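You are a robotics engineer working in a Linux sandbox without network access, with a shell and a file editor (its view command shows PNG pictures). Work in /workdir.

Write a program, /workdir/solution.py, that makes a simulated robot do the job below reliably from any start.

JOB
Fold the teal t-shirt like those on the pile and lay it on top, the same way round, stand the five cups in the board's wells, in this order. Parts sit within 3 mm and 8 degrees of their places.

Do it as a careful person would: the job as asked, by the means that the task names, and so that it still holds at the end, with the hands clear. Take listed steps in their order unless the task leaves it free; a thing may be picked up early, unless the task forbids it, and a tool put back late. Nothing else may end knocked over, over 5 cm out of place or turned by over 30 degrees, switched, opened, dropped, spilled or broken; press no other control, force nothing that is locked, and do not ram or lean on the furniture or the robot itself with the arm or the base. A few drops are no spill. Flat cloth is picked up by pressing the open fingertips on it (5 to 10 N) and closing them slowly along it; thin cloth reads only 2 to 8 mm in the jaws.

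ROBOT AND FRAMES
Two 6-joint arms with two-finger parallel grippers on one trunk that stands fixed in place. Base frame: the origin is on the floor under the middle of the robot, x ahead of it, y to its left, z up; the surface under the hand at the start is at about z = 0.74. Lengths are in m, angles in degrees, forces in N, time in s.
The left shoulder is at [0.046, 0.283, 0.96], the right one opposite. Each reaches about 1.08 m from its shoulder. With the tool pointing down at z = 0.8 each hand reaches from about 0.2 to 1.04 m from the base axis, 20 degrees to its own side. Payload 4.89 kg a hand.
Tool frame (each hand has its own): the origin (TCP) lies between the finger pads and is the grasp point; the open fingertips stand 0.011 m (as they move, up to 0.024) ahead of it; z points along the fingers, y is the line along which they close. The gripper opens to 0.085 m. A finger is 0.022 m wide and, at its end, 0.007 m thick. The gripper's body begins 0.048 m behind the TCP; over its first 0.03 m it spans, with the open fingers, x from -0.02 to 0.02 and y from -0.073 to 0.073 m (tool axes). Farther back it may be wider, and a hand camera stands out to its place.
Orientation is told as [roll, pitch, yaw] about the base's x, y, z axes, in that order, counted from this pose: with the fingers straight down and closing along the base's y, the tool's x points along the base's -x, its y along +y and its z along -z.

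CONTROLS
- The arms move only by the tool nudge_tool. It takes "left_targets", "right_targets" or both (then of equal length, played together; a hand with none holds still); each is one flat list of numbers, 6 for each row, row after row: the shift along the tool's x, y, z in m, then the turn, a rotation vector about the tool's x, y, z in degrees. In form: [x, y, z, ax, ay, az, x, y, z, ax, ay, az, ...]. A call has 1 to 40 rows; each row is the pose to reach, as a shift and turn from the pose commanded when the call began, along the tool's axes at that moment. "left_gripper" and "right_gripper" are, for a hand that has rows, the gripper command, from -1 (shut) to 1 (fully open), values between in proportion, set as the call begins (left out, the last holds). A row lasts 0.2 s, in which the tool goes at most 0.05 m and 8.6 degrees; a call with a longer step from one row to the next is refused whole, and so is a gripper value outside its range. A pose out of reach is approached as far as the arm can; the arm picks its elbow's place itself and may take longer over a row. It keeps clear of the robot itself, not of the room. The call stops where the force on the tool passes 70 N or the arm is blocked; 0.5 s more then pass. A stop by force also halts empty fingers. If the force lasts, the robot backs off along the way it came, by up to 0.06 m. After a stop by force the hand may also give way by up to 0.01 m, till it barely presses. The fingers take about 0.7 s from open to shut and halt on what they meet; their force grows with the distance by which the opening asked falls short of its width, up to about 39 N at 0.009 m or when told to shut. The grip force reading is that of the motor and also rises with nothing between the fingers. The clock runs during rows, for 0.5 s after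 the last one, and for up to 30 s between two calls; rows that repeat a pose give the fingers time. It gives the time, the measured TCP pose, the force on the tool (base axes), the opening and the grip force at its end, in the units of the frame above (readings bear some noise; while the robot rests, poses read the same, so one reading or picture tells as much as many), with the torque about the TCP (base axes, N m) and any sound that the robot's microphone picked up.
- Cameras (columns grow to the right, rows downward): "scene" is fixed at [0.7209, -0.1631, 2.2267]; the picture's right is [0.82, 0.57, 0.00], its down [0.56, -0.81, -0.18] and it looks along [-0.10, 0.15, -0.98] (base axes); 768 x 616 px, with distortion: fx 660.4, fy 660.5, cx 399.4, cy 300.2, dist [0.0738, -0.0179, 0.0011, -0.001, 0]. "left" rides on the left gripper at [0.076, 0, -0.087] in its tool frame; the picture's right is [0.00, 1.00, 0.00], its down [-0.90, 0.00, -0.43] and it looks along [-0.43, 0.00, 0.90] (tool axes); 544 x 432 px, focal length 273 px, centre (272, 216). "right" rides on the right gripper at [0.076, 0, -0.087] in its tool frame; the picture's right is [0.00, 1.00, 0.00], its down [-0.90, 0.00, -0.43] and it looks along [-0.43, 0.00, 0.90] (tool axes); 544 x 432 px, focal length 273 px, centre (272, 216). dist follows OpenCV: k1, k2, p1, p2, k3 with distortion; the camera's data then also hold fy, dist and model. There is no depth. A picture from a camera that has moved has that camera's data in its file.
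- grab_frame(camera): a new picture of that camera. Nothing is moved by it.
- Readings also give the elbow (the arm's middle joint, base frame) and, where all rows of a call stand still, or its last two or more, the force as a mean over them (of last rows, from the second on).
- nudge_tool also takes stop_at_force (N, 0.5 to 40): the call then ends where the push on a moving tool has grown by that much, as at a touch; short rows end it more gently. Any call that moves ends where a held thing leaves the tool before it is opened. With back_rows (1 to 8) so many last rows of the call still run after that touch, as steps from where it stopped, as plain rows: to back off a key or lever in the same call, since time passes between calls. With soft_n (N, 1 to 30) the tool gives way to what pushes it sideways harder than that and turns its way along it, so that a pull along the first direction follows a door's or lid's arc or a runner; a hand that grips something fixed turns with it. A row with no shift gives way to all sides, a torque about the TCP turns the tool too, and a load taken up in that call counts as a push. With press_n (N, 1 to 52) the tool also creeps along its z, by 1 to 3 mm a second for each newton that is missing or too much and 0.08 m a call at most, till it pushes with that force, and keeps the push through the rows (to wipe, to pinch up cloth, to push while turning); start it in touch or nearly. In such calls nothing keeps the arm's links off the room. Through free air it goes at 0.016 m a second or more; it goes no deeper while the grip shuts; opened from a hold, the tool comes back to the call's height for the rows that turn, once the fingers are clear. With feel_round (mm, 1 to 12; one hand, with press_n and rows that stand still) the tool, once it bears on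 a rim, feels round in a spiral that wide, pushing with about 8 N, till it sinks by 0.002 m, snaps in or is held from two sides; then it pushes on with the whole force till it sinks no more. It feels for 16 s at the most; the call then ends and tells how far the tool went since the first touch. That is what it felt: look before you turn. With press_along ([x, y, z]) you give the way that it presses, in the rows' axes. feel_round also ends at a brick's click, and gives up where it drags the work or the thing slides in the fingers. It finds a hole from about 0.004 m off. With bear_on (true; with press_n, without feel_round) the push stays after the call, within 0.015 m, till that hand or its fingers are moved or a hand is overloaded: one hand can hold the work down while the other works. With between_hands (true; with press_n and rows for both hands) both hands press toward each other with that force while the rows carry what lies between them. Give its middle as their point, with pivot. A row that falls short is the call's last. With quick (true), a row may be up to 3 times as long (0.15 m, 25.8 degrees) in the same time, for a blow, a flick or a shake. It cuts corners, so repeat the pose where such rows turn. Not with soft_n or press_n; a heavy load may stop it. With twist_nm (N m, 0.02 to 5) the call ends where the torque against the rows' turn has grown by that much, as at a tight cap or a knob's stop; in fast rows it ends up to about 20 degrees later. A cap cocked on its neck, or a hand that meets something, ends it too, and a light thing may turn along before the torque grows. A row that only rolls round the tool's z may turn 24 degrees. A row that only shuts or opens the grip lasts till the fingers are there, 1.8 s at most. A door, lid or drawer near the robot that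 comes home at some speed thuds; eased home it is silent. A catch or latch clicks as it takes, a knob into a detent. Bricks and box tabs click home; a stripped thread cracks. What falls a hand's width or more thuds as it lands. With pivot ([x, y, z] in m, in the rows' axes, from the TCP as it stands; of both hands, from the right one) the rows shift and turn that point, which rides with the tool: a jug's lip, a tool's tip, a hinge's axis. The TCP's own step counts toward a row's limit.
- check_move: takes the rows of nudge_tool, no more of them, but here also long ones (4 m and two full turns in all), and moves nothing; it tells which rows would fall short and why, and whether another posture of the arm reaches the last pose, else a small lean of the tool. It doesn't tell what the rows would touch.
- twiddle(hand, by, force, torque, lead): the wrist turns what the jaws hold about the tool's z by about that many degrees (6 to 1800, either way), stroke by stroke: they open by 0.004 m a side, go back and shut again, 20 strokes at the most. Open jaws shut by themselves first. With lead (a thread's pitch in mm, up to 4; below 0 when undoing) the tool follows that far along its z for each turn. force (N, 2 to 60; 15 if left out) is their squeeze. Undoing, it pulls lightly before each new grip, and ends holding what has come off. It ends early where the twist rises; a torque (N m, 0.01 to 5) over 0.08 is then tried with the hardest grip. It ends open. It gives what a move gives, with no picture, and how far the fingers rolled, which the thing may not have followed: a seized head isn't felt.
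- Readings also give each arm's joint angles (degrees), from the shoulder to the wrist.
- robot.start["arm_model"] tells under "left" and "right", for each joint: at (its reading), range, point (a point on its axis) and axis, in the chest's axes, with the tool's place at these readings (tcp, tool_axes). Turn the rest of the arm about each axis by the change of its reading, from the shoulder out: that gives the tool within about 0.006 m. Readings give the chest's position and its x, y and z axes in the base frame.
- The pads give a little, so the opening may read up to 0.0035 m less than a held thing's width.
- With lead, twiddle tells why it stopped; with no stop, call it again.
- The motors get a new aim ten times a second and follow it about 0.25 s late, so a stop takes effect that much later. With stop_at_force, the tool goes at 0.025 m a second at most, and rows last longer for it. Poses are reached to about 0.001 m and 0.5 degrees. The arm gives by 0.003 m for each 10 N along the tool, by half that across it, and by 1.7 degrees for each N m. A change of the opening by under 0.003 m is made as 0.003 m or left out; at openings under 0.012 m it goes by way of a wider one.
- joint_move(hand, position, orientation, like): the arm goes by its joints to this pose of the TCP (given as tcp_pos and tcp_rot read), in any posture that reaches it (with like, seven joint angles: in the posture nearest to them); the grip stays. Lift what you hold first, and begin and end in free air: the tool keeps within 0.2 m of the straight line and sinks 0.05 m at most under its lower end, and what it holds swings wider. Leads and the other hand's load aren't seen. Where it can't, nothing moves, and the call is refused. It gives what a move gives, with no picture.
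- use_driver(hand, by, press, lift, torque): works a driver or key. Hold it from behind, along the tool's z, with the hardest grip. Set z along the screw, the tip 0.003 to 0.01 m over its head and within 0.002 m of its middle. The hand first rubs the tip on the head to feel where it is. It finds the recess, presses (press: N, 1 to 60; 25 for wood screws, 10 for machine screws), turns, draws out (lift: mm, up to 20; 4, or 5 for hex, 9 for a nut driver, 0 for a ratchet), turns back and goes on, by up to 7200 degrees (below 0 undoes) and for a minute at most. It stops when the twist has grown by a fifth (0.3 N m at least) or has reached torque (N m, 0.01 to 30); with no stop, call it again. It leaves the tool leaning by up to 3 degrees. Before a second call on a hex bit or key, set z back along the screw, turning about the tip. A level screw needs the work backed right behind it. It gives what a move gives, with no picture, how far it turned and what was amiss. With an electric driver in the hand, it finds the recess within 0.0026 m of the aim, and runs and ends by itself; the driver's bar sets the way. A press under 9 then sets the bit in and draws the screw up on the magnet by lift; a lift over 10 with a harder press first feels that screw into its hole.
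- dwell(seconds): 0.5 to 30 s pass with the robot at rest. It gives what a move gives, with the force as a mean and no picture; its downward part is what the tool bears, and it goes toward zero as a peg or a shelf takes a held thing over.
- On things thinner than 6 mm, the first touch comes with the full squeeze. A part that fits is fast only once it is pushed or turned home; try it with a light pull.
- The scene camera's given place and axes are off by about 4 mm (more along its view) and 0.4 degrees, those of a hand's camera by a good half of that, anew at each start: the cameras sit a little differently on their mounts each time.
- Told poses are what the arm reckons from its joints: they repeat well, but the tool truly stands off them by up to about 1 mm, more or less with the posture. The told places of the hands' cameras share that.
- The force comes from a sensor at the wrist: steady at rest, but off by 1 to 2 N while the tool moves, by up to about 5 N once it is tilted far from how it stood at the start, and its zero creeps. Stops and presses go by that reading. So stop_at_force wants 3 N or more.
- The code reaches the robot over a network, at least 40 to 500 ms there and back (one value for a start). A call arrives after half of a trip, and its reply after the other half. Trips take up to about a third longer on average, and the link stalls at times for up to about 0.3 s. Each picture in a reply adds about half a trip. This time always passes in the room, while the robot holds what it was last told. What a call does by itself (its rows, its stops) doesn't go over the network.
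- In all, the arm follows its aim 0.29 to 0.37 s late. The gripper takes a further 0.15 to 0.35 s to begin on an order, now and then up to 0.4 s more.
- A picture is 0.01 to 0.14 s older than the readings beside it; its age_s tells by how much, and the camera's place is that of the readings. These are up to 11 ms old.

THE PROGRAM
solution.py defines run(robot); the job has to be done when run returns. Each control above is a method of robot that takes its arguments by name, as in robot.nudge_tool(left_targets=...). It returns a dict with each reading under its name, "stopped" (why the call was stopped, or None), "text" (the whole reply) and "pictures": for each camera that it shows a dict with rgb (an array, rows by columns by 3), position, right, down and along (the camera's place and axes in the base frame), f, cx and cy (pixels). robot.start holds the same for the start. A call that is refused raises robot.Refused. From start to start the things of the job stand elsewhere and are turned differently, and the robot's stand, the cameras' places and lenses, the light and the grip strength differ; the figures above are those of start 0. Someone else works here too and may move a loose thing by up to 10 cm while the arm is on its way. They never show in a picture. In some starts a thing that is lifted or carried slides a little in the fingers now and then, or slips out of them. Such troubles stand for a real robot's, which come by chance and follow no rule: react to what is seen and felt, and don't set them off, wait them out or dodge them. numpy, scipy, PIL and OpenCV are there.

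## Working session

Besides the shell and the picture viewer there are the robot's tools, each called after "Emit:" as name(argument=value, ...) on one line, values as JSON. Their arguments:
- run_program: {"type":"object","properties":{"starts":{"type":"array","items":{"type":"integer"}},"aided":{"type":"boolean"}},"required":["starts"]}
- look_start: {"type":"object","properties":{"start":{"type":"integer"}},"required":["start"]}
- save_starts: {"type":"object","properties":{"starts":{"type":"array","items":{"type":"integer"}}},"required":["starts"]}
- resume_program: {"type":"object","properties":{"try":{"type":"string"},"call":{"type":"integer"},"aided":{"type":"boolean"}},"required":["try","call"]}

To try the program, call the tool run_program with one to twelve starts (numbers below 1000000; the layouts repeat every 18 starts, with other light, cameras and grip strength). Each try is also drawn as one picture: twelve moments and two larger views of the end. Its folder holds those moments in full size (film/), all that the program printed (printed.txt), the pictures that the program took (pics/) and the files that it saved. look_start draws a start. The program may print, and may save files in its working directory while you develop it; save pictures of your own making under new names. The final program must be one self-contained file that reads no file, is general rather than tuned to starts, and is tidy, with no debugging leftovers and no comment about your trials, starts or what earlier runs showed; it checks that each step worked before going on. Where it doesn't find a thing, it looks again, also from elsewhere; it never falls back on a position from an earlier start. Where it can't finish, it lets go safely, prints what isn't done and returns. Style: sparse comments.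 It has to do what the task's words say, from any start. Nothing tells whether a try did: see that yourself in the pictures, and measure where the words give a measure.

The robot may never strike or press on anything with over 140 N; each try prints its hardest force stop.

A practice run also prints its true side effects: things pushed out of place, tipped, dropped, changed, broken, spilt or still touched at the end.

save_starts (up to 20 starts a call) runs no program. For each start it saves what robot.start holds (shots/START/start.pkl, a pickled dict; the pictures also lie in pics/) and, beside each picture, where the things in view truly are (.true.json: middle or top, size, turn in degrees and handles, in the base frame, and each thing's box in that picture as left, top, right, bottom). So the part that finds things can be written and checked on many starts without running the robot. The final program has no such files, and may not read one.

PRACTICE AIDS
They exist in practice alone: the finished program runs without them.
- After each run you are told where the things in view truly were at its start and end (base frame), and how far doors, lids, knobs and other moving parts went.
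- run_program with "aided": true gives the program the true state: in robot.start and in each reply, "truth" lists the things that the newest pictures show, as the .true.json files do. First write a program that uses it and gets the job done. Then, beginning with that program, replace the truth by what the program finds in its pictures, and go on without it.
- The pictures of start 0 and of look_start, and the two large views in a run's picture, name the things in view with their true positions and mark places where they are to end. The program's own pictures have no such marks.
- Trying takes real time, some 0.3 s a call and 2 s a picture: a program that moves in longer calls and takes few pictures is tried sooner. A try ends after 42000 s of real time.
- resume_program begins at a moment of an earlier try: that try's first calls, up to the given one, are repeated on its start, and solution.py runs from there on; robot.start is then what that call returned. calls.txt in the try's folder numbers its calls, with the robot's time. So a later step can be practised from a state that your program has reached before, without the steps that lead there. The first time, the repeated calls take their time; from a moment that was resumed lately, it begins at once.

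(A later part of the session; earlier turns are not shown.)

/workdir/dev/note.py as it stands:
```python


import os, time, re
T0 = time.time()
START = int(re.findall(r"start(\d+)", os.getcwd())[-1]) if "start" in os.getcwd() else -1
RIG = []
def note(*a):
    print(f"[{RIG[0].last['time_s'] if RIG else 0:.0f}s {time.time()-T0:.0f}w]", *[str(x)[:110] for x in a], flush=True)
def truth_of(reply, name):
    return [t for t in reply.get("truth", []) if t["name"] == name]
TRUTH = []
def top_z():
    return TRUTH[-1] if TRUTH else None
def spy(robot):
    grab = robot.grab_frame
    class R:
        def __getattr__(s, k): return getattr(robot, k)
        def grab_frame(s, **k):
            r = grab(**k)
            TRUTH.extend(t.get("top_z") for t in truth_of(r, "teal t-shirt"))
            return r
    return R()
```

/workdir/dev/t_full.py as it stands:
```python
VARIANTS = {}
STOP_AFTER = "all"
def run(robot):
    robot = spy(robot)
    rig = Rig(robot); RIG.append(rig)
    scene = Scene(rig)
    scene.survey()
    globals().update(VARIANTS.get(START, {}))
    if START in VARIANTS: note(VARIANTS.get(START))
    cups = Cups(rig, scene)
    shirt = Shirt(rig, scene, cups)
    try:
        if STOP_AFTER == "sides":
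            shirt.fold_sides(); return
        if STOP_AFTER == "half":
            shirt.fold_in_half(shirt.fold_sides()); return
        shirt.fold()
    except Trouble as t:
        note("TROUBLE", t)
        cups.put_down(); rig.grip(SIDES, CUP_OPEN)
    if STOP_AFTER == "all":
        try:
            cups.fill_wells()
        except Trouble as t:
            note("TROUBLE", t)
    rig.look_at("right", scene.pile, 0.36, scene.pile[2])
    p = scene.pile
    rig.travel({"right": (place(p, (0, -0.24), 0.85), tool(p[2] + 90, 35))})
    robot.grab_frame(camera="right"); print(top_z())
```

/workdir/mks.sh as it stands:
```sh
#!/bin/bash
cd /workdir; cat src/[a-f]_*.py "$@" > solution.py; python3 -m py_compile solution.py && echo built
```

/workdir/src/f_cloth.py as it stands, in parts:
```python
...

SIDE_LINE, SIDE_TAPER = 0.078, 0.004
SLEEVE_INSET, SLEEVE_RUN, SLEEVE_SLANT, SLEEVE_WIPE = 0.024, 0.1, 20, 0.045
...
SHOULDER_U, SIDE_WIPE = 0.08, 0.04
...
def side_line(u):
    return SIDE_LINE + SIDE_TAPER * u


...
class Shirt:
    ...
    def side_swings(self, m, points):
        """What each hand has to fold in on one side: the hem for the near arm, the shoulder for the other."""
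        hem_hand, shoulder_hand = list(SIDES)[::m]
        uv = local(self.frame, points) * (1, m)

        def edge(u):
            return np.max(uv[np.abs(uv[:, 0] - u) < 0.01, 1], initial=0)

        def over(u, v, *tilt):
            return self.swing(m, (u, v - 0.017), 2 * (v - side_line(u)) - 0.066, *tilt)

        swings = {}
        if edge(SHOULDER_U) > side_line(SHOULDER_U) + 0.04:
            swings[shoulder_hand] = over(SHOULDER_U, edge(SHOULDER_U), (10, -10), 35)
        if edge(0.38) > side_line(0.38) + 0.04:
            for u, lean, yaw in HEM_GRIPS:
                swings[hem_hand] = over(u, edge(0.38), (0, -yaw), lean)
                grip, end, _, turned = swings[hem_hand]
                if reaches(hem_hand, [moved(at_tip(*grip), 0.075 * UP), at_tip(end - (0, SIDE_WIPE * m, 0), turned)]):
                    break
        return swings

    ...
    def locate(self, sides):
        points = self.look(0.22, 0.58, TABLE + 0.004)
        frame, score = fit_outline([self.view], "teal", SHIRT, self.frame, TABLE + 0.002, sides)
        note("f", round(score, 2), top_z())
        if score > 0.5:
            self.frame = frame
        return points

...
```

Emit:
run_program(starts=[144,146,148,149,151,153,155,158], aided=true)

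```text
start 144: the program ran to its end; ended at 179 s after 117 calls; force stops 0; side effects: none; picture: runs/029_start144/film.png
truly, at the start (base frame, m): teal t-shirt middle [0.734, 0.05, 0.742], its own corners (two of the hem, then the upper outer ends) [[0.966, 0.216, 0.742], [0.965, -0.117, 0.742], [0.619, -0.203, 0.743], [0.619, 0.302, 0.743]], the middle of its top edge [0.531, 0.05, 0.742], 100% lying open; prize board middle [0.689, 0.433, 0.75], turned -73.0 degrees; prize cup middle [0.635, -0.308, 0.771], turned -105.0 degrees; prize cup middle [0.553, -0.217, 0.771], turned 48.0 degrees; prize cup middle [0.674, -0.387, 0.771], turned 13.0 degrees; prize cup middle [0.52, -0.391, 0.771], turned -89.0 degrees; prize cup middle [0.644, -0.486, 0.771], turned -74.0 degrees; folded teal t-shirt middle [0.87, -0.241, 0.771], turned -78.0 degrees; folded teal t-shirt middle [0.866, -0.248, 0.75], turned -80.0 degrees
truly, at the end (base frame, m): teal t-shirt middle [0.854, -0.245, 0.798], its own corners (two of the hem, then the upper outer ends) [[0.919, -0.212, 0.801], [0.912, -0.282, 0.799], [0.863, -0.263, 0.787], [0.905, -0.244, 0.8]], the middle of its top edge [0.969, -0.232, 0.783], 26% lying open; prize board middle [0.689, 0.433, 0.75], turned -73.0 degrees; prize cup middle [0.635, -0.308, 0.771], turned -105.0 degrees; prize cup middle [0.553, -0.217, 0.771], turned 48.0 degrees; prize cup middle [0.64, -0.39, 0.771], turned 12.0 degrees; prize cup middle [0.52, -0.391, 0.771], turned -89.0 degrees; prize cup middle [0.644, -0.486, 0.771], turned -74.0 degrees; folded teal t-shirt middle [0.87, -0.241, 0.771], turned -78.0 degrees; folded teal t-shirt middle [0.866, -0.248, 0.75], turned -80.0 degrees
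[10s 13w] f 0.77 0.748
[30s 199w] f 0.58 0.768
[52s 385w] f 0.75 0.767
[76s 659w] f 0.62 0.773
[95s 850w] f 0.53 0.778
[95s 850w] strip [0.522 0.057 2.511] 0.436 0.156 0.778
[112s 1188w] halved [0.0032, 0.0037] None
[119s 1279w] strip [0.702 0.055 6.892] 0.238 0.175 0.783
[145s 1303w] package [0.7   0.055 6.557] 0.238 0.173
[168s 1658w] laid [0.006, 0.0069] None
0.822

start 146: the program ran to its end; ended at 408 s after 214 calls; force stops 0; side effects: none; picture: runs/029_start146/film.png
truly, at the start (base frame, m): teal t-shirt middle [0.834, 0.0, 0.742], its own corners (two of the hem, then the upper outer ends) [[1.066, 0.166, 0.742], [1.065, -0.167, 0.742], [0.719, -0.253, 0.743], [0.719, 0.252, 0.743]], the middle of its top edge [0.631, 0.0, 0.742], 100% lying open; prize board middle [0.794, 0.436, 0.75], turned 35.0 degrees; prize cup middle [0.636, -0.365, 0.771], turned -117.0 degrees; prize cup middle [0.726, -0.456, 0.771], turned 159.0 degrees; prize cup middle [0.778, -0.526, 0.771], turned -95.0 degrees; prize cup middle [0.811, -0.323, 0.771], turned -117.0 degrees; prize cup middle [0.849, -0.201, 0.771], turned 105.0 degrees
truly, at the end (base frame, m): teal t-shirt middle [0.955, -0.355, 0.797], its own corners (two of the hem, then the upper outer ends) [[1.034, -0.343, 0.791], [1.015, -0.402, 0.797], [0.984, -0.346, 0.79], [0.977, -0.296, 0.811]], the middle of its top edge [1.075, -0.341, 0.783], 29% lying open; prize board middle [0.794, 0.436, 0.75], turned 35.0 degrees; prize cup middle [0.636, -0.365, 0.771], turned -117.0 degrees; prize cup middle [0.726, -0.456, 0.771], turned 159.0 degrees; prize cup middle [0.778, -0.526, 0.771], turned -95.0 degrees; prize cup middle [0.776, -0.39, 0.771], turned -116.0 degrees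; prize cup middle [0.745, -0.24, 0.771], turned 105.0 degrees; folded teal t-shirt middle [0.972, -0.351, 0.771], turned -81.0 degrees; folded teal t-shirt middle [0.968, -0.349, 0.75], turned -81.0 degrees
[13s 14w] f 0.81 0.748
[26s 91w] f 0.81 0.748
[50s 341w] f 0.77 0.766
[69s 471w] f 0.73 0.769
[97s 765w] f 0.67 0.769
[123s 1034w] f 0.62 0.784
[144s 1216w] f 0.4 0.784
[144s 1216w] strip [0.574 0.032 2.595] 0.435 0.179 0.784
[165s 1466w] halved [0.0035, 0.0027] None
[172s 1544w] strip [6.8900e-01 8.0000e-03 1.1906e+01] 0.245 0.202 0.779
[213s 1579w] push 0.17 27 0.055 None [ 0.961 -0.299 13.256]
[216s 1583w] pile [ 0.958 -0.296 14.559]
[254s 1616w] push 0.11 7 0.055 None [ 0.942 -0.243 17.859]
[258s 1619w] pile [ 0.945 -0.241 15.85 ]
[271s 1631w] push 0.06 0 0.06 None [ 0.929 -0.183 15.85 ]
[275s 1635w] pile [ 0.929 -0.183 16.259]
[301s 1658w] package [6.8800e-01 7.0000e-03 1.2321e+01] 0.244 0.203
[322s 1887w] laid [0.0035, 0.0066] None
[342s 1979w] push -0.176 -11 0.06 None [ 0.944 -0.24  12.739]
[346s 1982w] pile [ 0.943 -0.224 11.351]
[360s 2017w] push -0.132 -4 0.06 None [ 0.952 -0.267 10.031]
[364s 2021w] pile [ 0.95  -0.255 10.843]
[380s 2056w] push -0.1 -6 0.06 None [ 0.959 -0.304  7.843]
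[384s 2059w] pile [ 0.959 -0.295  9.153]
[398s 2096w] push -0.06 -4 0.06 None [ 0.967 -0.355  5.553]
[401s 2100w] pile [ 0.97  -0.346  7.287]
0.819

start 148: the program ran to its end; ended at 158 s after 101 calls; force stops 0; side effects: none; picture: runs/029_start148/film.png
truly, at the start (base frame, m): teal t-shirt middle [0.684, 0.15, 0.742], its own corners (two of the hem, then the upper outer ends) [[0.916, 0.316, 0.742], [0.915, -0.017, 0.742], [0.569, -0.103, 0.743], [0.569, 0.402, 0.743]], the middle of its top edge [0.481, 0.15, 0.742], 100% lying open; prize board middle [0.753, 0.46, 0.75], turned -82.0 degrees; prize cup middle [0.516, -0.112, 0.771], turned -128.0 degrees; prize cup middle [0.579, -0.151, 0.771], turned -104.0 degrees; prize cup middle [0.476, -0.253, 0.771], turned 55.0 degrees; prize cup middle [0.527, -0.358, 0.771], turned -125.0 degrees; prize cup middle [0.468, -0.182, 0.771], turned 82.0 degrees; folded teal t-shirt middle [0.803, -0.157, 0.771], turned -90.0 degrees; folded teal t-shirt middle [0.797, -0.163, 0.75], turned -93.0 degrees
truly, at the end (base frame, m): teal t-shirt middle [0.788, -0.163, 0.796], its own corners (two of the hem, then the upper outer ends) [[0.855, -0.124, 0.799], [0.868, -0.175, 0.795], [0.799, -0.182, 0.812], [0.805, -0.169, 0.792]], the middle of its top edge [0.899, -0.161, 0.783], 28% lying open; prize board middle [0.753, 0.46, 0.75], turned -82.0 degrees; prize cup middle [0.516, -0.112, 0.771], turned -128.0 degrees; prize cup middle [0.579, -0.151, 0.771], turned -104.0 degrees; prize cup middle [0.476, -0.253, 0.771], turned 55.0 degrees; prize cup middle [0.527, -0.358, 0.771], turned -125.0 degrees; prize cup middle [0.468, -0.182, 0.771], turned 82.0 degrees; folded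 teal t-shirt middle [0.803, -0.157, 0.771], turned -90.0 degrees; folded teal t-shirt middle [0.797, -0.163, 0.75], turned -93.0 degrees
[9s 11w] f 0.7 0.748
[29s 199w] f 0.55 0.768
[50s 419w] f 0.56 0.767
[74s 670w] f 0.59 0.773
[97s 950w] f 0.44 0.786
[97s 950w] strip [0.473 0.152 1.641] 0.435 0.158 0.786
[117s 1234w] halved [0.0044, 0.0028] None
[123s 1289w] strip [ 0.695  0.169 -2.666] 0.232 0.171 0.785
[128s 1293w] package [ 0.695  0.167 -2.081] 0.23 0.169
[148s 1578w] laid [0.0072, 0.0052] None
0.823

start 149: the program ran to its end; ended at 150 s after 102 calls; force stops 0; side effects: none; picture: runs/029_start149/film.png
truly, at the start (base frame, m): teal t-shirt middle [0.684, 0.05, 0.742], its own corners (two of the hem, then the upper outer ends) [[0.916, 0.216, 0.742], [0.915, -0.117, 0.742], [0.569, -0.203, 0.743], [0.569, 0.302, 0.743]], the middle of its top edge [0.481, 0.05, 0.742], 100% lying open; prize board middle [0.749, 0.432, 0.75], turned -172.0 degrees; prize cup middle [0.672, -0.459, 0.771], turned -148.0 degrees; prize cup middle [0.494, -0.184, 0.771], turned -74.0 degrees; prize cup middle [0.643, -0.239, 0.771], turned 59.0 degrees; prize cup middle [0.578, -0.373, 0.771], turned -13.0 degrees; prize cup middle [0.55, -0.438, 0.771], turned 40.0 degrees; folded teal t-shirt middle [0.822, -0.303, 0.771], turned -98.0 degrees; folded teal t-shirt middle [0.815, -0.308, 0.75], turned -100.0 degrees
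truly, at the end (base frame, m): teal t-shirt middle [0.803, -0.304, 0.795], its own corners (two of the hem, then the upper outer ends) [[0.878, -0.256, 0.798], [0.885, -0.344, 0.792], [0.819, -0.324, 0.807], [0.81, -0.259, 0.805]], the middle of its top edge [0.907, -0.33, 0.783], 28% lying open; prize board middle [0.749, 0.432, 0.75], turned -172.0 degrees; prize cup middle [0.672, -0.459, 0.771], turned -148.0 degrees; prize cup middle [0.494, -0.184, 0.771], turned -74.0 degrees; prize cup middle [0.643, -0.239, 0.771], turned 59.0 degrees; prize cup middle [0.578, -0.373, 0.771], turned -13.0 degrees; prize cup middle [0.55, -0.438, 0.771], turned 40.0 degrees; folded teal t-shirt middle [0.822, -0.303, 0.771], turned -98.0 degrees; folded teal t-shirt middle [0.815, -0.308, 0.75], turned -100.0 degrees
[9s 11w] f 0.57 0.748
[24s 137w] f 0.56 0.766
[45s 337w] f 0.45 0.767
[67s 580w] f 0.57 0.772
[90s 834w] f 0.44 0.772
[90s 834w] strip [ 0.472  0.067 -0.297] 0.434 0.178 0.772
[108s 1103w] halved [0.0029, 0.0036] None
[115s 1173w] strip [ 0.697  0.075 -3.968] 0.227 0.186 0.776
[119s 1177w] package [ 0.696  0.075 -3.832] 0.225 0.185
[139s 1497w] laid [0.0055, 0.0065] None
0.816

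start 151: the program ran to its end; ended at 331 s after 157 calls; force stops 0; side effects: none; picture: runs/029_start151/film.png
truly, at the start (base frame, m): teal t-shirt middle [0.834, 0.1, 0.742], its own corners (two of the hem, then the upper outer ends) [[1.066, 0.266, 0.742], [1.065, -0.067, 0.742], [0.719, -0.153, 0.743], [0.719, 0.352, 0.743]], the middle of its top edge [0.631, 0.1, 0.742], 100% lying open; prize board middle [0.853, 0.529, 0.75], turned 69.0 degrees; prize cup middle [0.701, -0.217, 0.771], turned -168.0 degrees; prize cup middle [0.623, -0.328, 0.771], turned -61.0 degrees; prize cup middle [0.726, -0.307, 0.771], turned -147.0 degrees; prize cup middle [0.68, -0.151, 0.771], turned 133.0 degrees; prize cup middle [0.646, -0.216, 0.771], turned -173.0 degrees
truly, at the end (base frame, m): teal t-shirt middle [0.912, -0.234, 0.795], its own corners (two of the hem, then the upper outer ends) [[0.982, -0.216, 0.803], [0.998, -0.244, 0.791], [0.928, -0.241, 0.809], [0.924, -0.184, 0.805]], the middle of its top edge [1.022, -0.236, 0.783], 27% lying open; prize board middle [0.853, 0.529, 0.75], turned 69.0 degrees; prize cup middle [0.701, -0.217, 0.771], turned -168.0 degrees; prize cup middle [0.623, -0.328, 0.771], turned -61.0 degrees; prize cup middle [0.745, -0.42, 0.771], turned -146.0 degrees; prize cup middle [0.684, -0.376, 0.771], turned 135.0 degrees; prize cup middle [0.646, -0.216, 0.771], turned -173.0 degrees; folded teal t-shirt middle [0.926, -0.233, 0.771], turned -88.0 degrees; folded teal t-shirt middle [0.921, -0.233, 0.75], turned -89.0 degrees
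[14s 16w] f 0.81 0.748
[33s 108w] f 0.69 0.759
[58s 372w] f 0.68 0.765
[73s 398w] high carry
[116s 635w] f 0.63 0.768
[123s 640w] f 0.75 0.768
[149s 918w] f 0.68 0.768
[179s 1224w] f 0.57 0.787
[179s 1224w] strip [ 0.576  0.106 -0.483] 0.439 0.157 0.787
[204s 1597w] halved [0.0028, 0.0037] None
[212s 1690w] strip [ 0.7    0.112 -1.037] 0.234 0.178 0.785
[231s 1706w] push 0.05 6 0.06 None [ 0.922 -0.189  7.092]
[235s 1710w] pile [ 0.92  -0.187  8.338]
[268s 1738w] package [ 0.697  0.113 -0.95 ] 0.236 0.178
[297s 2084w] laid [0.0069, 0.0064] None
[318s 2167w] push -0.052 -6 0.055 None [ 0.924 -0.239  2.098]
[322s 2171w] pile [ 0.922 -0.233  1.401]
0.818

start 153: the program ran to its end; ended at 337 s after 156 calls; force stops 0; side effects: none; picture: runs/029_start153/film.png
truly, at the start (base frame, m): teal t-shirt middle [0.834, 0.0, 0.742], its own corners (two of the hem, then the upper outer ends) [[1.066, 0.166, 0.742], [1.065, -0.167, 0.742], [0.719, -0.253, 0.743], [0.719, 0.252, 0.743]], the middle of its top edge [0.631, 0.0, 0.742], 100% lying open; prize board middle [0.77, 0.364, 0.75], turned -82.0 degrees; prize cup middle [0.691, -0.348, 0.771], turned -95.0 degrees; prize cup middle [0.765, -0.346, 0.771], turned -140.0 degrees; prize cup middle [0.632, -0.304, 0.771], turned 161.0 degrees; prize cup middle [0.656, -0.508, 0.771], turned -165.0 degrees; prize cup middle [0.712, -0.452, 0.771], turned 139.0 degrees; folded teal t-shirt middle [0.992, -0.303, 0.771], turned -63.0 degrees; folded teal t-shirt middle [0.99, -0.311, 0.75], turned -65.0 degrees
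truly, at the end (base frame, m): teal t-shirt middle [0.991, -0.304, 0.796], its own corners (two of the hem, then the upper outer ends) [[1.068, -0.259, 0.794], [1.064, -0.297, 0.79], [1.015, -0.279, 0.795], [0.958, -0.259, 0.798]], the middle of its top edge [1.079, -0.245, 0.784], 27% lying open; prize board middle [0.77, 0.364, 0.75], turned -82.0 degrees; prize cup middle [0.691, -0.348, 0.771], turned -95.0 degrees; prize cup middle [0.765, -0.346, 0.771], turned -140.0 degrees; prize cup middle [0.632, -0.304, 0.771], turned 161.0 degrees; prize cup middle [0.656, -0.508, 0.771], turned -165.0 degrees; prize cup middle [0.712, -0.452, 0.771], turned 139.0 degrees; folded teal t-shirt middle [1.009, -0.29, 0.771], turned -62.0 degrees; folded teal t-shirt middle [1.005, -0.289, 0.75], turned -63.0 degrees
[14s 16w] f 0.8 0.748
[32s 131w] f 0.75 0.747
[57s 348w] f 0.73 0.767
[86s 567w] f 0.7 0.767
[117s 893w] f 0.67 0.771
[142s 1109w] f 0.55 0.788
[142s 1109w] strip [0.575 0.027 1.064] 0.442 0.161 0.788
[166s 1345w] halved [0.0024, 0.0024] None
[175s 1461w] strip [0.693 0.025 2.788] 0.228 0.165 0.788
[194s 1476w] push 0.14 -8 0.033 None [ 0.966 -0.264 25.33 ]
[198s 1481w] pile [ 0.977 -0.26  19.636]
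[213s 1493w] push 0.1 0 0.045 None [ 0.96  -0.213 19.636]
[217s 1497w] pile [ 0.964 -0.21  16.803]
[233s 1510w] push 0.05 6 0.045 None [ 0.947 -0.163 22.303]
[237s 1514w] pile [ 0.944 -0.161 24.4  ]
[241s 1517w] package [0.693 0.026 2.409] 0.225 0.163
[264s 1808w] laid [0.0051, 0.0065] None
[286s 1903w] push -0.148 -4 0.06 None [ 0.964 -0.207 22.92 ]
[290s 1907w] pile [ 0.964 -0.204 19.706]
[305s 1952w] push -0.104 3 0.06 None [ 0.982 -0.252 21.266]
[309s 1955w] pile [ 0.985 -0.251 21.03 ]
[325s 1998w] push -0.052 3 0.06 None [ 1.005 -0.299 24.15 ]
[329s 2002w] pile [ 1.009 -0.297 25.139]
0.82

start 155: the program ran to its end; ended at 204 s after 138 calls; force stops 0; side effects: none; picture: runs/029_start155/film.png
truly, at the start (base frame, m): teal t-shirt middle [0.784, 0.15, 0.742], its own corners (two of the hem, then the upper outer ends) [[1.016, 0.316, 0.742], [1.015, -0.017, 0.742], [0.669, -0.103, 0.743], [0.669, 0.402, 0.743]], the middle of its top edge [0.581, 0.15, 0.742], 100% lying open; prize board middle [0.865, 0.461, 0.75], turned -93.0 degrees; prize cup middle [0.612, -0.347, 0.771], turned 14.0 degrees; prize cup middle [0.659, -0.251, 0.771], turned 86.0 degrees; prize cup middle [0.623, -0.085, 0.771], turned -12.0 degrees; prize cup middle [0.671, -0.383, 0.771], turned -135.0 degrees; prize cup middle [0.568, -0.124, 0.771], turned -5.0 degrees; folded teal t-shirt middle [0.823, -0.224, 0.771], turned -90.0 degrees; folded teal t-shirt middle [0.818, -0.23, 0.75], turned -93.0 degrees
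truly, at the end (base frame, m): teal t-shirt middle [0.8, -0.227, 0.795], its own corners (two of the hem, then the upper outer ends) [[0.879, -0.217, 0.805], [0.89, -0.241, 0.796], [0.779, -0.27, 0.802], [0.787, -0.172, 0.802]], the middle of its top edge [0.908, -0.232, 0.783], 26% lying open; prize board middle [0.865, 0.461, 0.75], turned -93.0 degrees; prize cup middle [0.612, -0.347, 0.771], turned 14.0 degrees; prize cup middle [0.659, -0.251, 0.771], turned 86.0 degrees; prize cup middle [0.61, -0.194, 0.771], turned -11.0 degrees; prize cup middle [0.671, -0.383, 0.771], turned -135.0 degrees; prize cup middle [0.568, -0.124, 0.771], turned -5.0 degrees; folded teal t-shirt middle [0.823, -0.224, 0.771], turned -90.0 degrees; folded teal t-shirt middle [0.818, -0.23, 0.75], turned -93.0 degrees
[9s 11w] f 0.62 0.748
[20s 82w] f 0.52 0.764
[40s 314w] f 0.54 0.765
[81s 572w] f 0.45 0.768
[103s 839w] f 0.57 0.772
[124s 1046w] f 0.45 0.771
[124s 1046w] strip [ 0.529  0.162 -0.244] 0.436 0.16 0.771
[142s 1304w] halved [0.003, 0.003] None
[148s 1368w] strip [0.694 0.155 0.681] 0.217 0.165 0.777
[173s 1391w] package [0.693 0.155 0.68 ] 0.218 0.165
[192s 1686w] laid [0.0067, 0.0067] None
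0.816

start 158: the program ran to its end; ended at 298 s after 169 calls; force stops 0; side effects: none; picture: runs/029_start158/film.png
truly, at the start (base frame, m): teal t-shirt middle [0.834, -0.05, 0.742], its own corners (two of the hem, then the upper outer ends) [[1.066, 0.116, 0.742], [1.065, -0.217, 0.742], [0.719, -0.303, 0.743], [0.719, 0.202, 0.743]], the middle of its top edge [0.631, -0.05, 0.742], 100% lying open; prize board middle [0.825, 0.417, 0.75], turned -136.0 degrees; prize cup middle [0.609, -0.536, 0.771], turned -117.0 degrees; prize cup middle [0.635, -0.357, 0.771], turned -172.0 degrees; prize cup middle [0.751, -0.486, 0.771], turned -144.0 degrees; prize cup middle [0.669, -0.548, 0.771], turned -170.0 degrees; prize cup middle [0.712, -0.405, 0.771], turned -97.0 degrees; folded teal t-shirt middle [0.948, -0.406, 0.771], turned -109.0 degrees; folded teal t-shirt middle [0.941, -0.41, 0.75], turned -111.0 degrees
truly, at the end (base frame, m): teal t-shirt middle [0.915, -0.401, 0.795], its own corners (two of the hem, then the upper outer ends) [[0.987, -0.422, 0.799], [0.977, -0.468, 0.79], [0.946, -0.407, 0.79], [0.936, -0.358, 0.806]], the middle of its top edge [1.017, -0.441, 0.783], 28% lying open; prize board middle [0.825, 0.417, 0.75], turned -136.0 degrees; prize cup middle [0.609, -0.536, 0.771], turned -117.0 degrees; prize cup middle [0.635, -0.357, 0.771], turned -172.0 degrees; prize cup middle [0.751, -0.486, 0.771], turned -144.0 degrees; prize cup middle [0.669, -0.548, 0.771], turned -170.0 degrees; prize cup middle [0.712, -0.405, 0.771], turned -97.0 degrees; folded teal t-shirt middle [0.936, -0.402, 0.771], turned -107.0 degrees; folded teal t-shirt middle [0.931, -0.4, 0.75], turned -108.0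 degrees
[11s 14w] f 0.81 0.748
[23s 91w] f 0.76 0.748
[44s 328w] f 0.72 0.766
[61s 446w] f 0.69 0.769
[82s 659w] f 0.64 0.768
[106s 917w] f 0.56 0.784
[106s 917w] strip [ 0.572  0.032 -1.17 ] 0.444 0.171 0.784
[125s 1174w] halved [0.0022, 0.0033] None
[132s 1244w] strip [0.689 0.026 0.647] 0.226 0.176 0.789
[148s 1257w] push 0.22 46 0.06 None [ 0.956 -0.352 -6.709]
[151s 1260w] pile [ 0.953 -0.349 -4.783]
[165s 1271w] push 0.16 34 0.055 None [ 0.952 -0.296  6.417]
[168s 1274w] pile [ 0.949 -0.294  7.804]
[182s 1286w] push 0.1 16 0.055 None [ 0.939 -0.245 15.804]
[185s 1288w] pile [ 0.936 -0.244 17.502]
[198s 1299w] push 0.05 0 0.06 None [ 0.921 -0.196 17.502]
[201s 1303w] pile [ 0.922 -0.196 18.822]
[204s 1306w] package [0.69  0.026 0.328] 0.225 0.176
[221s 1580w] laid [0.0067, 0.0067] None
[240s 1679w] push -0.212 -32 0.06 None [ 0.936 -0.247 10.872]
[243s 1682w] pile [ 0.93  -0.247 12.373]
[256s 1729w] push -0.16 -24 0.055 None [ 0.938 -0.3    4.373]
[260s 1732w] pile [ 0.937 -0.301  5.162]
[273s 1774w] push -0.104 -19 0.055 None [ 0.937 -0.353 -4.198]
[276s 1777w] pile [ 0.937 -0.354 -3.717]
[290s 1825w] push -0.052 -11 0.045 None [  0.929  -0.405 -14.637]
[293s 1828w] pile [  0.922  -0.407 -19.111]
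0.82
```

```bash
cd /workdir; ls runs/029_start144/pics | wc -l; H=300 N=2 python3 rep.py v/r29a.jpg runs/029_start{144,146,148,149} && H=300 N=2 python3 rep.py v/r29b.jpg runs/029_start{151,153,155,158}; mkdir -p keep
```

```text
60
```

View /workdir/v/r29a.jpg

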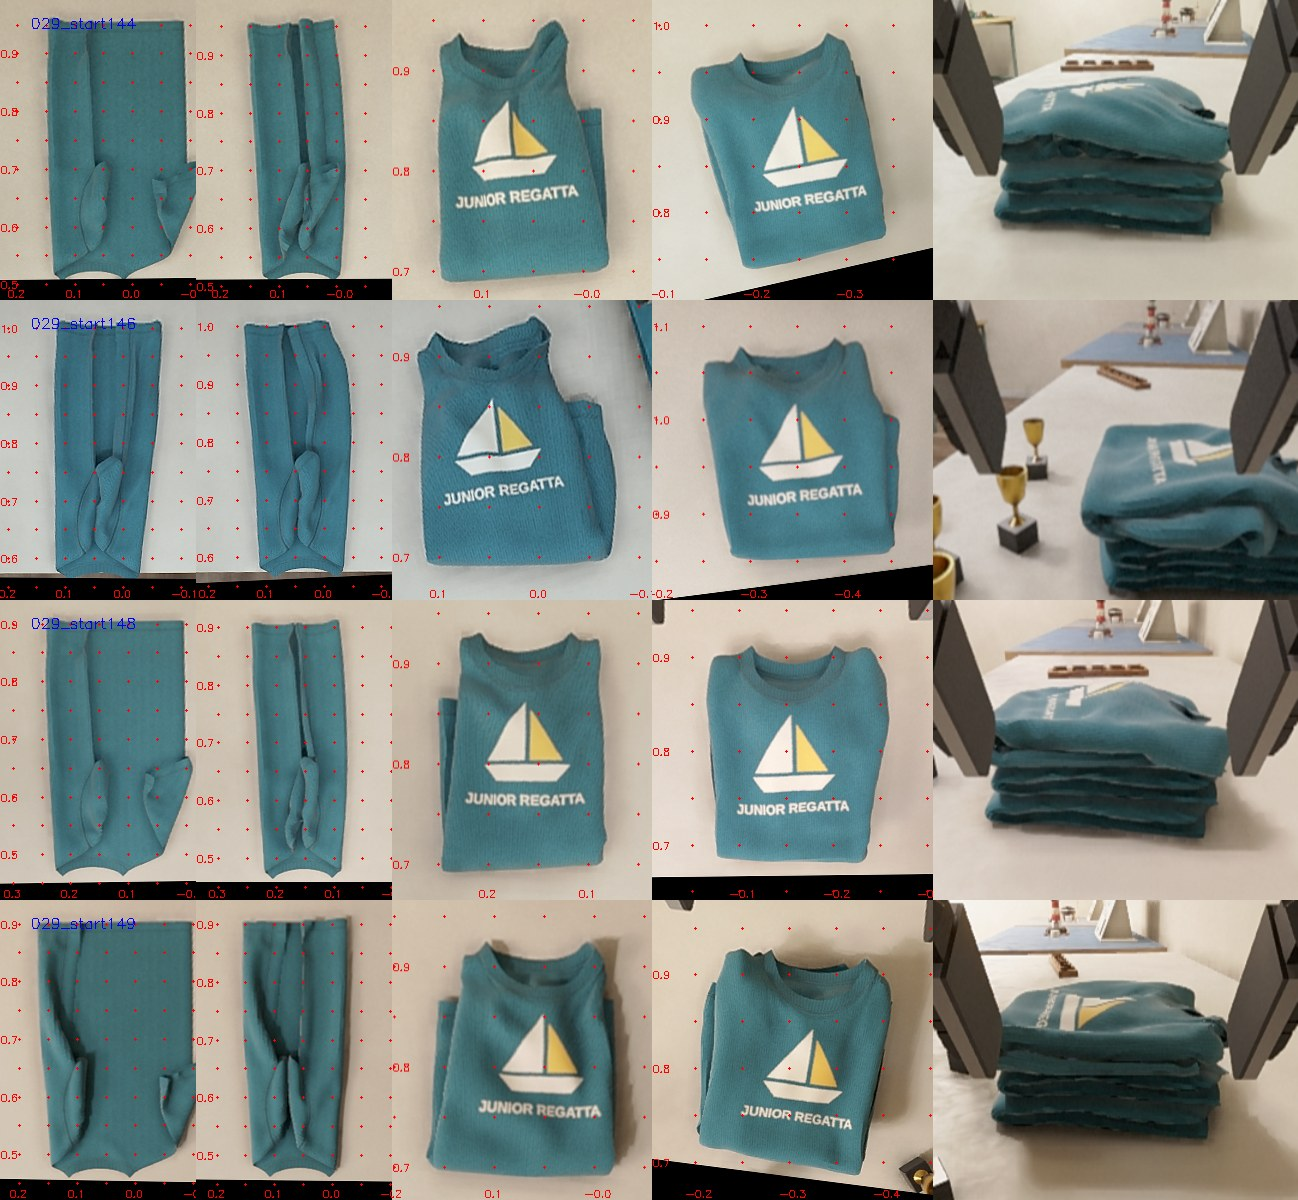

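View /workdir/v/r29b.jpg

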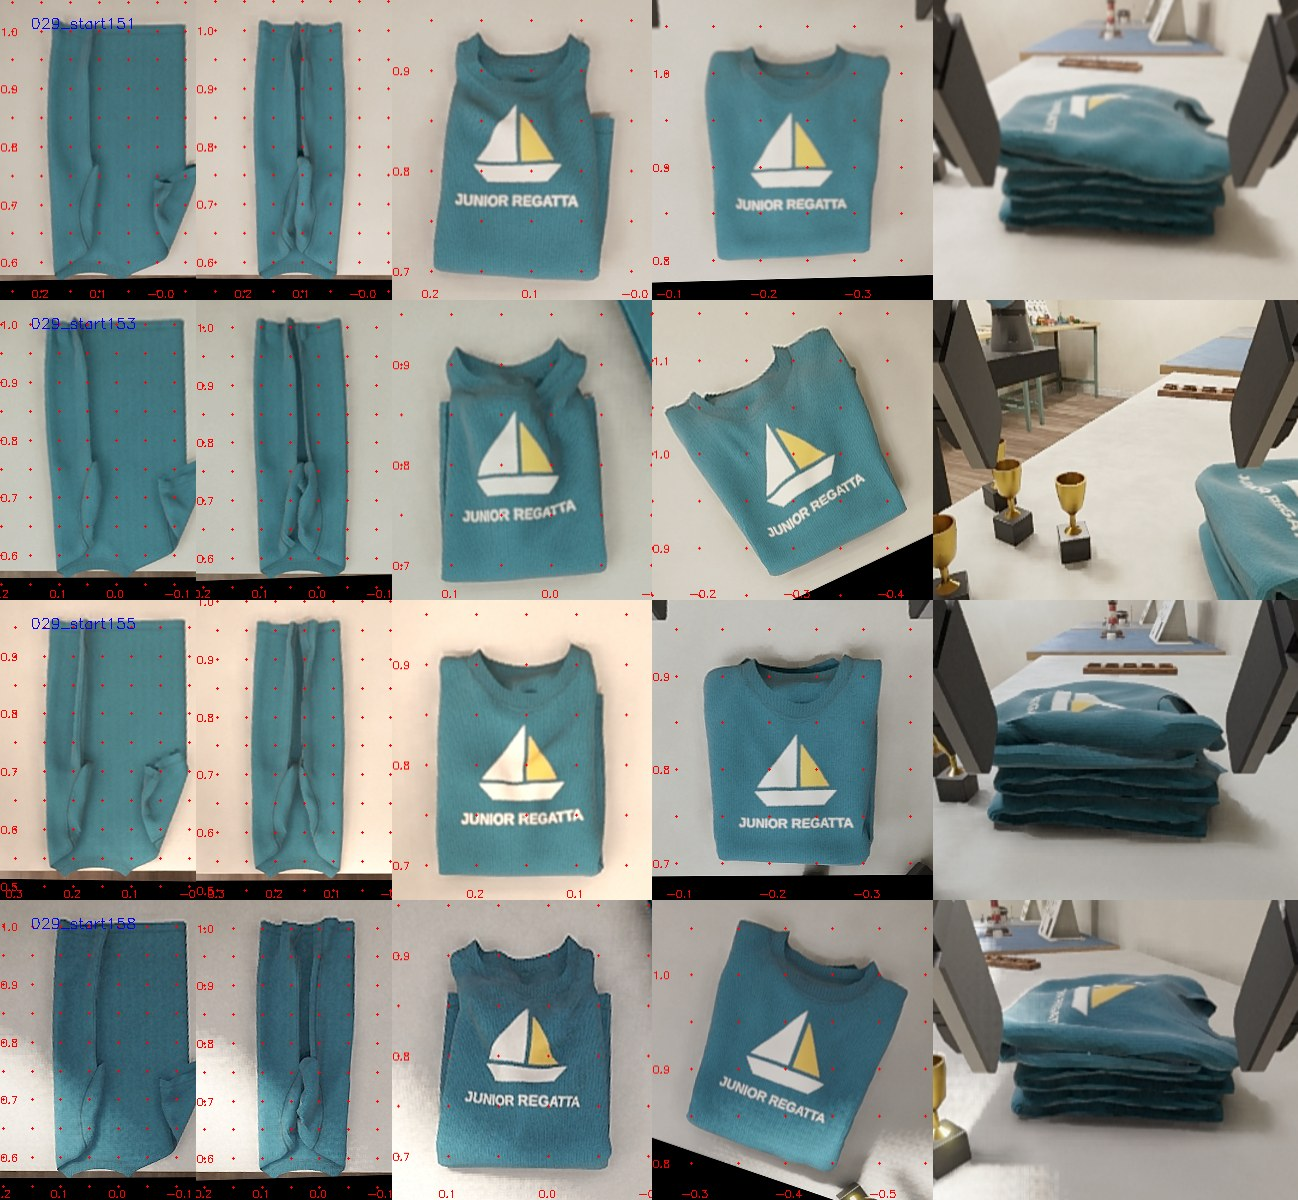

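```bash
cd /workdir && cat rep2.py; python3 rep2.py v/a.jpg runs/029_start{146,149,155,148,158}
```

```text
# usage: rep2.py out dirs... : top views of every high look of the left camera (after the first K)
import sys,glob,os,numpy as np,cv2
from top import load,topview
rows=[]; H=int(os.environ.get('H',330)); N=int(os.environ.get('N',4)); W=float(os.environ.get('W',.21))
for d in sys.argv[2:]:
    fs=sorted(glob.glob(d+'/pics/*_left.png')); P=[(f,load(f)) for f in fs]
    def aim(p):
        a=p['along']-0.257*p['down']; return p['position']+a*(0.75-p['position'][2])/a[2]
    big=[(f,p) for f,p in P if p['position'][2]>1.0 and int(f.split('/')[-1][:3])>11 and np.linalg.norm(aim(p)-p['position'])>.45][-N:]
    ims=[]
    for f,p in big:
        c=aim(p); im=topview(p,c[0]-.27,c[0]+.25,c[1]-W,c[1]+W,H/.52,z=.75); ims.append(cv2.resize(im,(im.shape[1],H)))
    row=np.hstack(ims); cv2.putText(row,d.split('/')[-1],(30,14),0,.5,(255,0,0),1); rows.append(row)
Wd=max(r.shape[1] for r in rows)
cv2.imwrite(sys.argv[1],np.vstack([np.pad(r,((0,0),(0,Wd-r.shape[1]),(0,0))) for r in rows]),[1,88])
```

View /workdir/v/a.jpg

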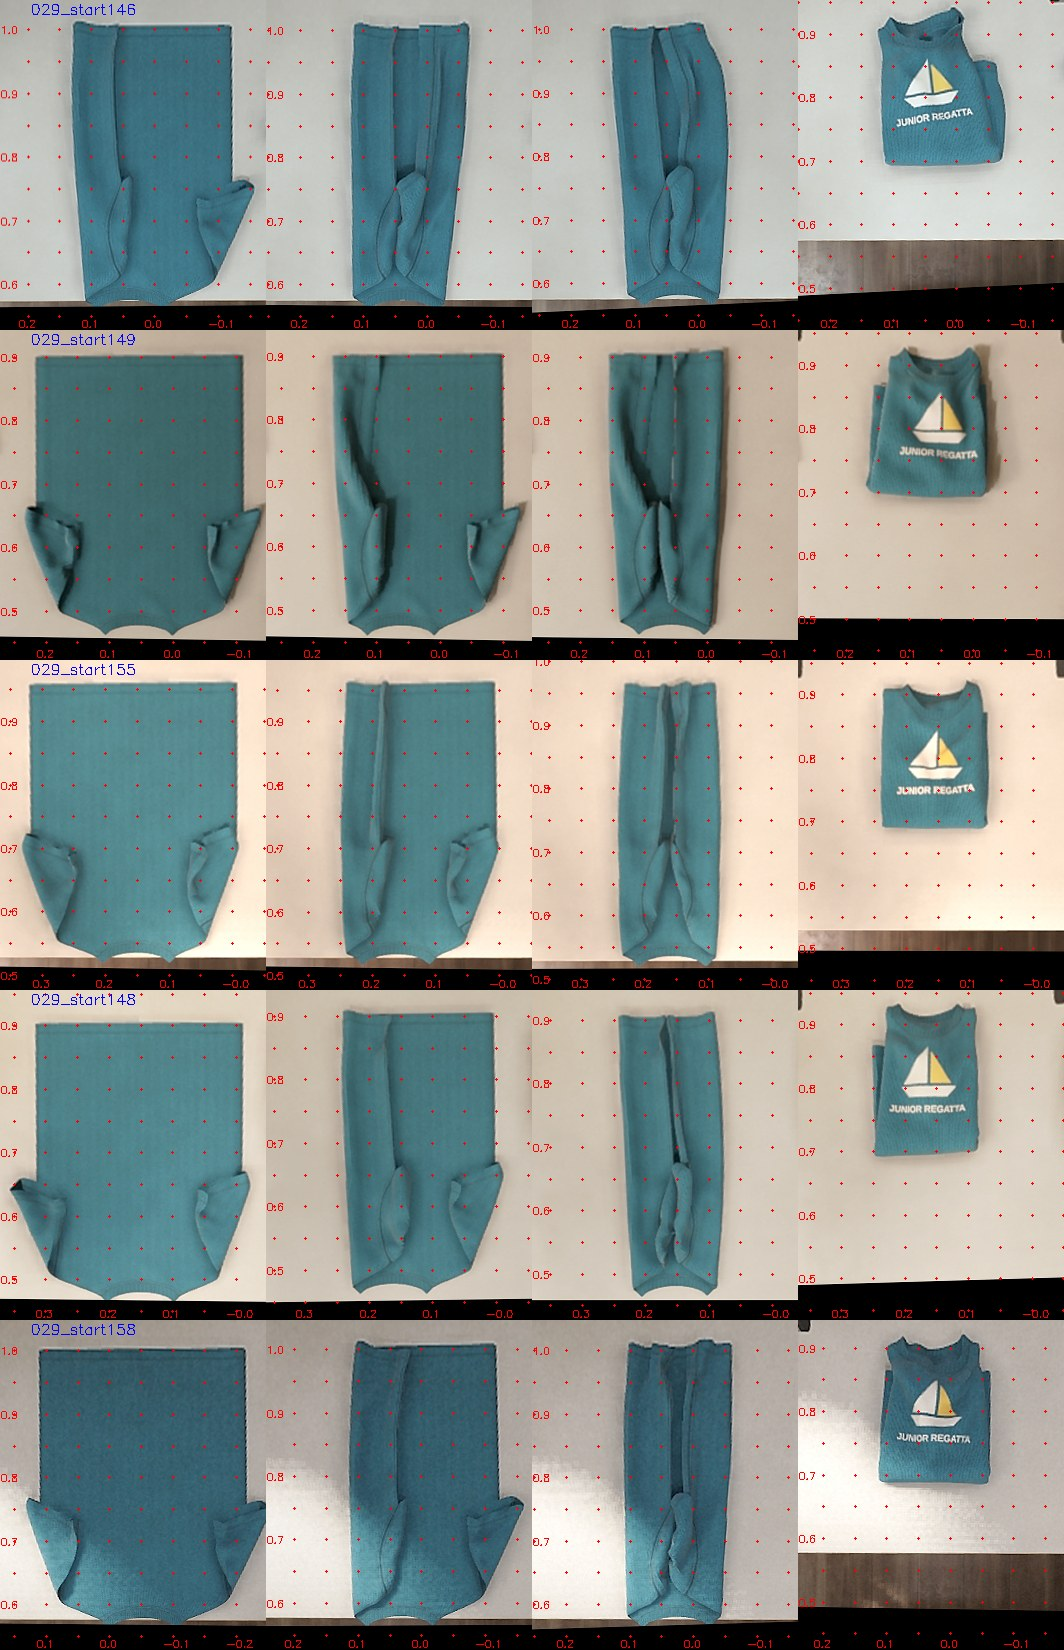

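```bash
cd /workdir && cat > ed.py <<'EOF'
def edit(p,*pairs):
    s=open(p).read()
    for a,b in pairs:
        assert a in s,a
        s=s.replace(a,b,1)
    open(p,'w').write(s)
def between(p,a,b):
    s=open(p).read(); i=s.index(a); return s[i:s.index(b,i)]
EOF
python3 - <<'EOF'
from ed import *
edit('src/f_cloth.py',
("""        def edge(u):
            return np.max(uv[np.abs(uv[:, 0] - u) < 0.01, 1], initial=0)
""","""        def edge(u, sign=1):
            return np.max(sign * uv[np.abs(uv[:, 0] - u) < 0.01, 1], initial=0)

        def wide(u):
            return edge(u) > side_line(u) + 0.04 and edge(u) + edge(u, -1) > 0.21
"""),
("if edge(SHOULDER_U) > side_line(SHOULDER_U) + 0.04:","if wide(SHOULDER_U):"),
("if edge(0.38) > side_line(0.38) + 0.04:","if wide(0.38):"),
("SIDE_LINE, SIDE_TAPER = 0.078, 0.004","SIDE_LINE, SIDE_TAPER = 0.08, 0.0"),
("""        note("f", round(score, 2), top_z())
""","""        note("f", top_z())
"""))
edit('dev/note.py',("""def note(*a):
""","""def note(*a):
    if a[0] in QUIET: return
"""),("RIG = []","RIG = []; QUIET = {'f', 'push', 'pile', 'halved'}"))
EOF
cat > dev/var.py <<'EOF'
STOP_AFTER = "cloth"
for s in (162, 165): VARIANTS[s] = dict(SLEEVE_SLANT=5, SLEEVE_RUN=.11)
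for s in (166, 167): VARIANTS[s] = dict(SLEEVE_SLANT=5, SLEEVE_RUN=.125)
for s in (173, 175): VARIANTS[s] = dict(SLEEVE_SLANT=12, SLEEVE_RUN=.12)
for s in (178, 180): VARIANTS[s] = dict(SLEEVE_SLANT=-3, SLEEVE_RUN=.11)
EOF
./mks.sh dev/note.py dev/t_full.py dev/var.py
```

```text
built
```

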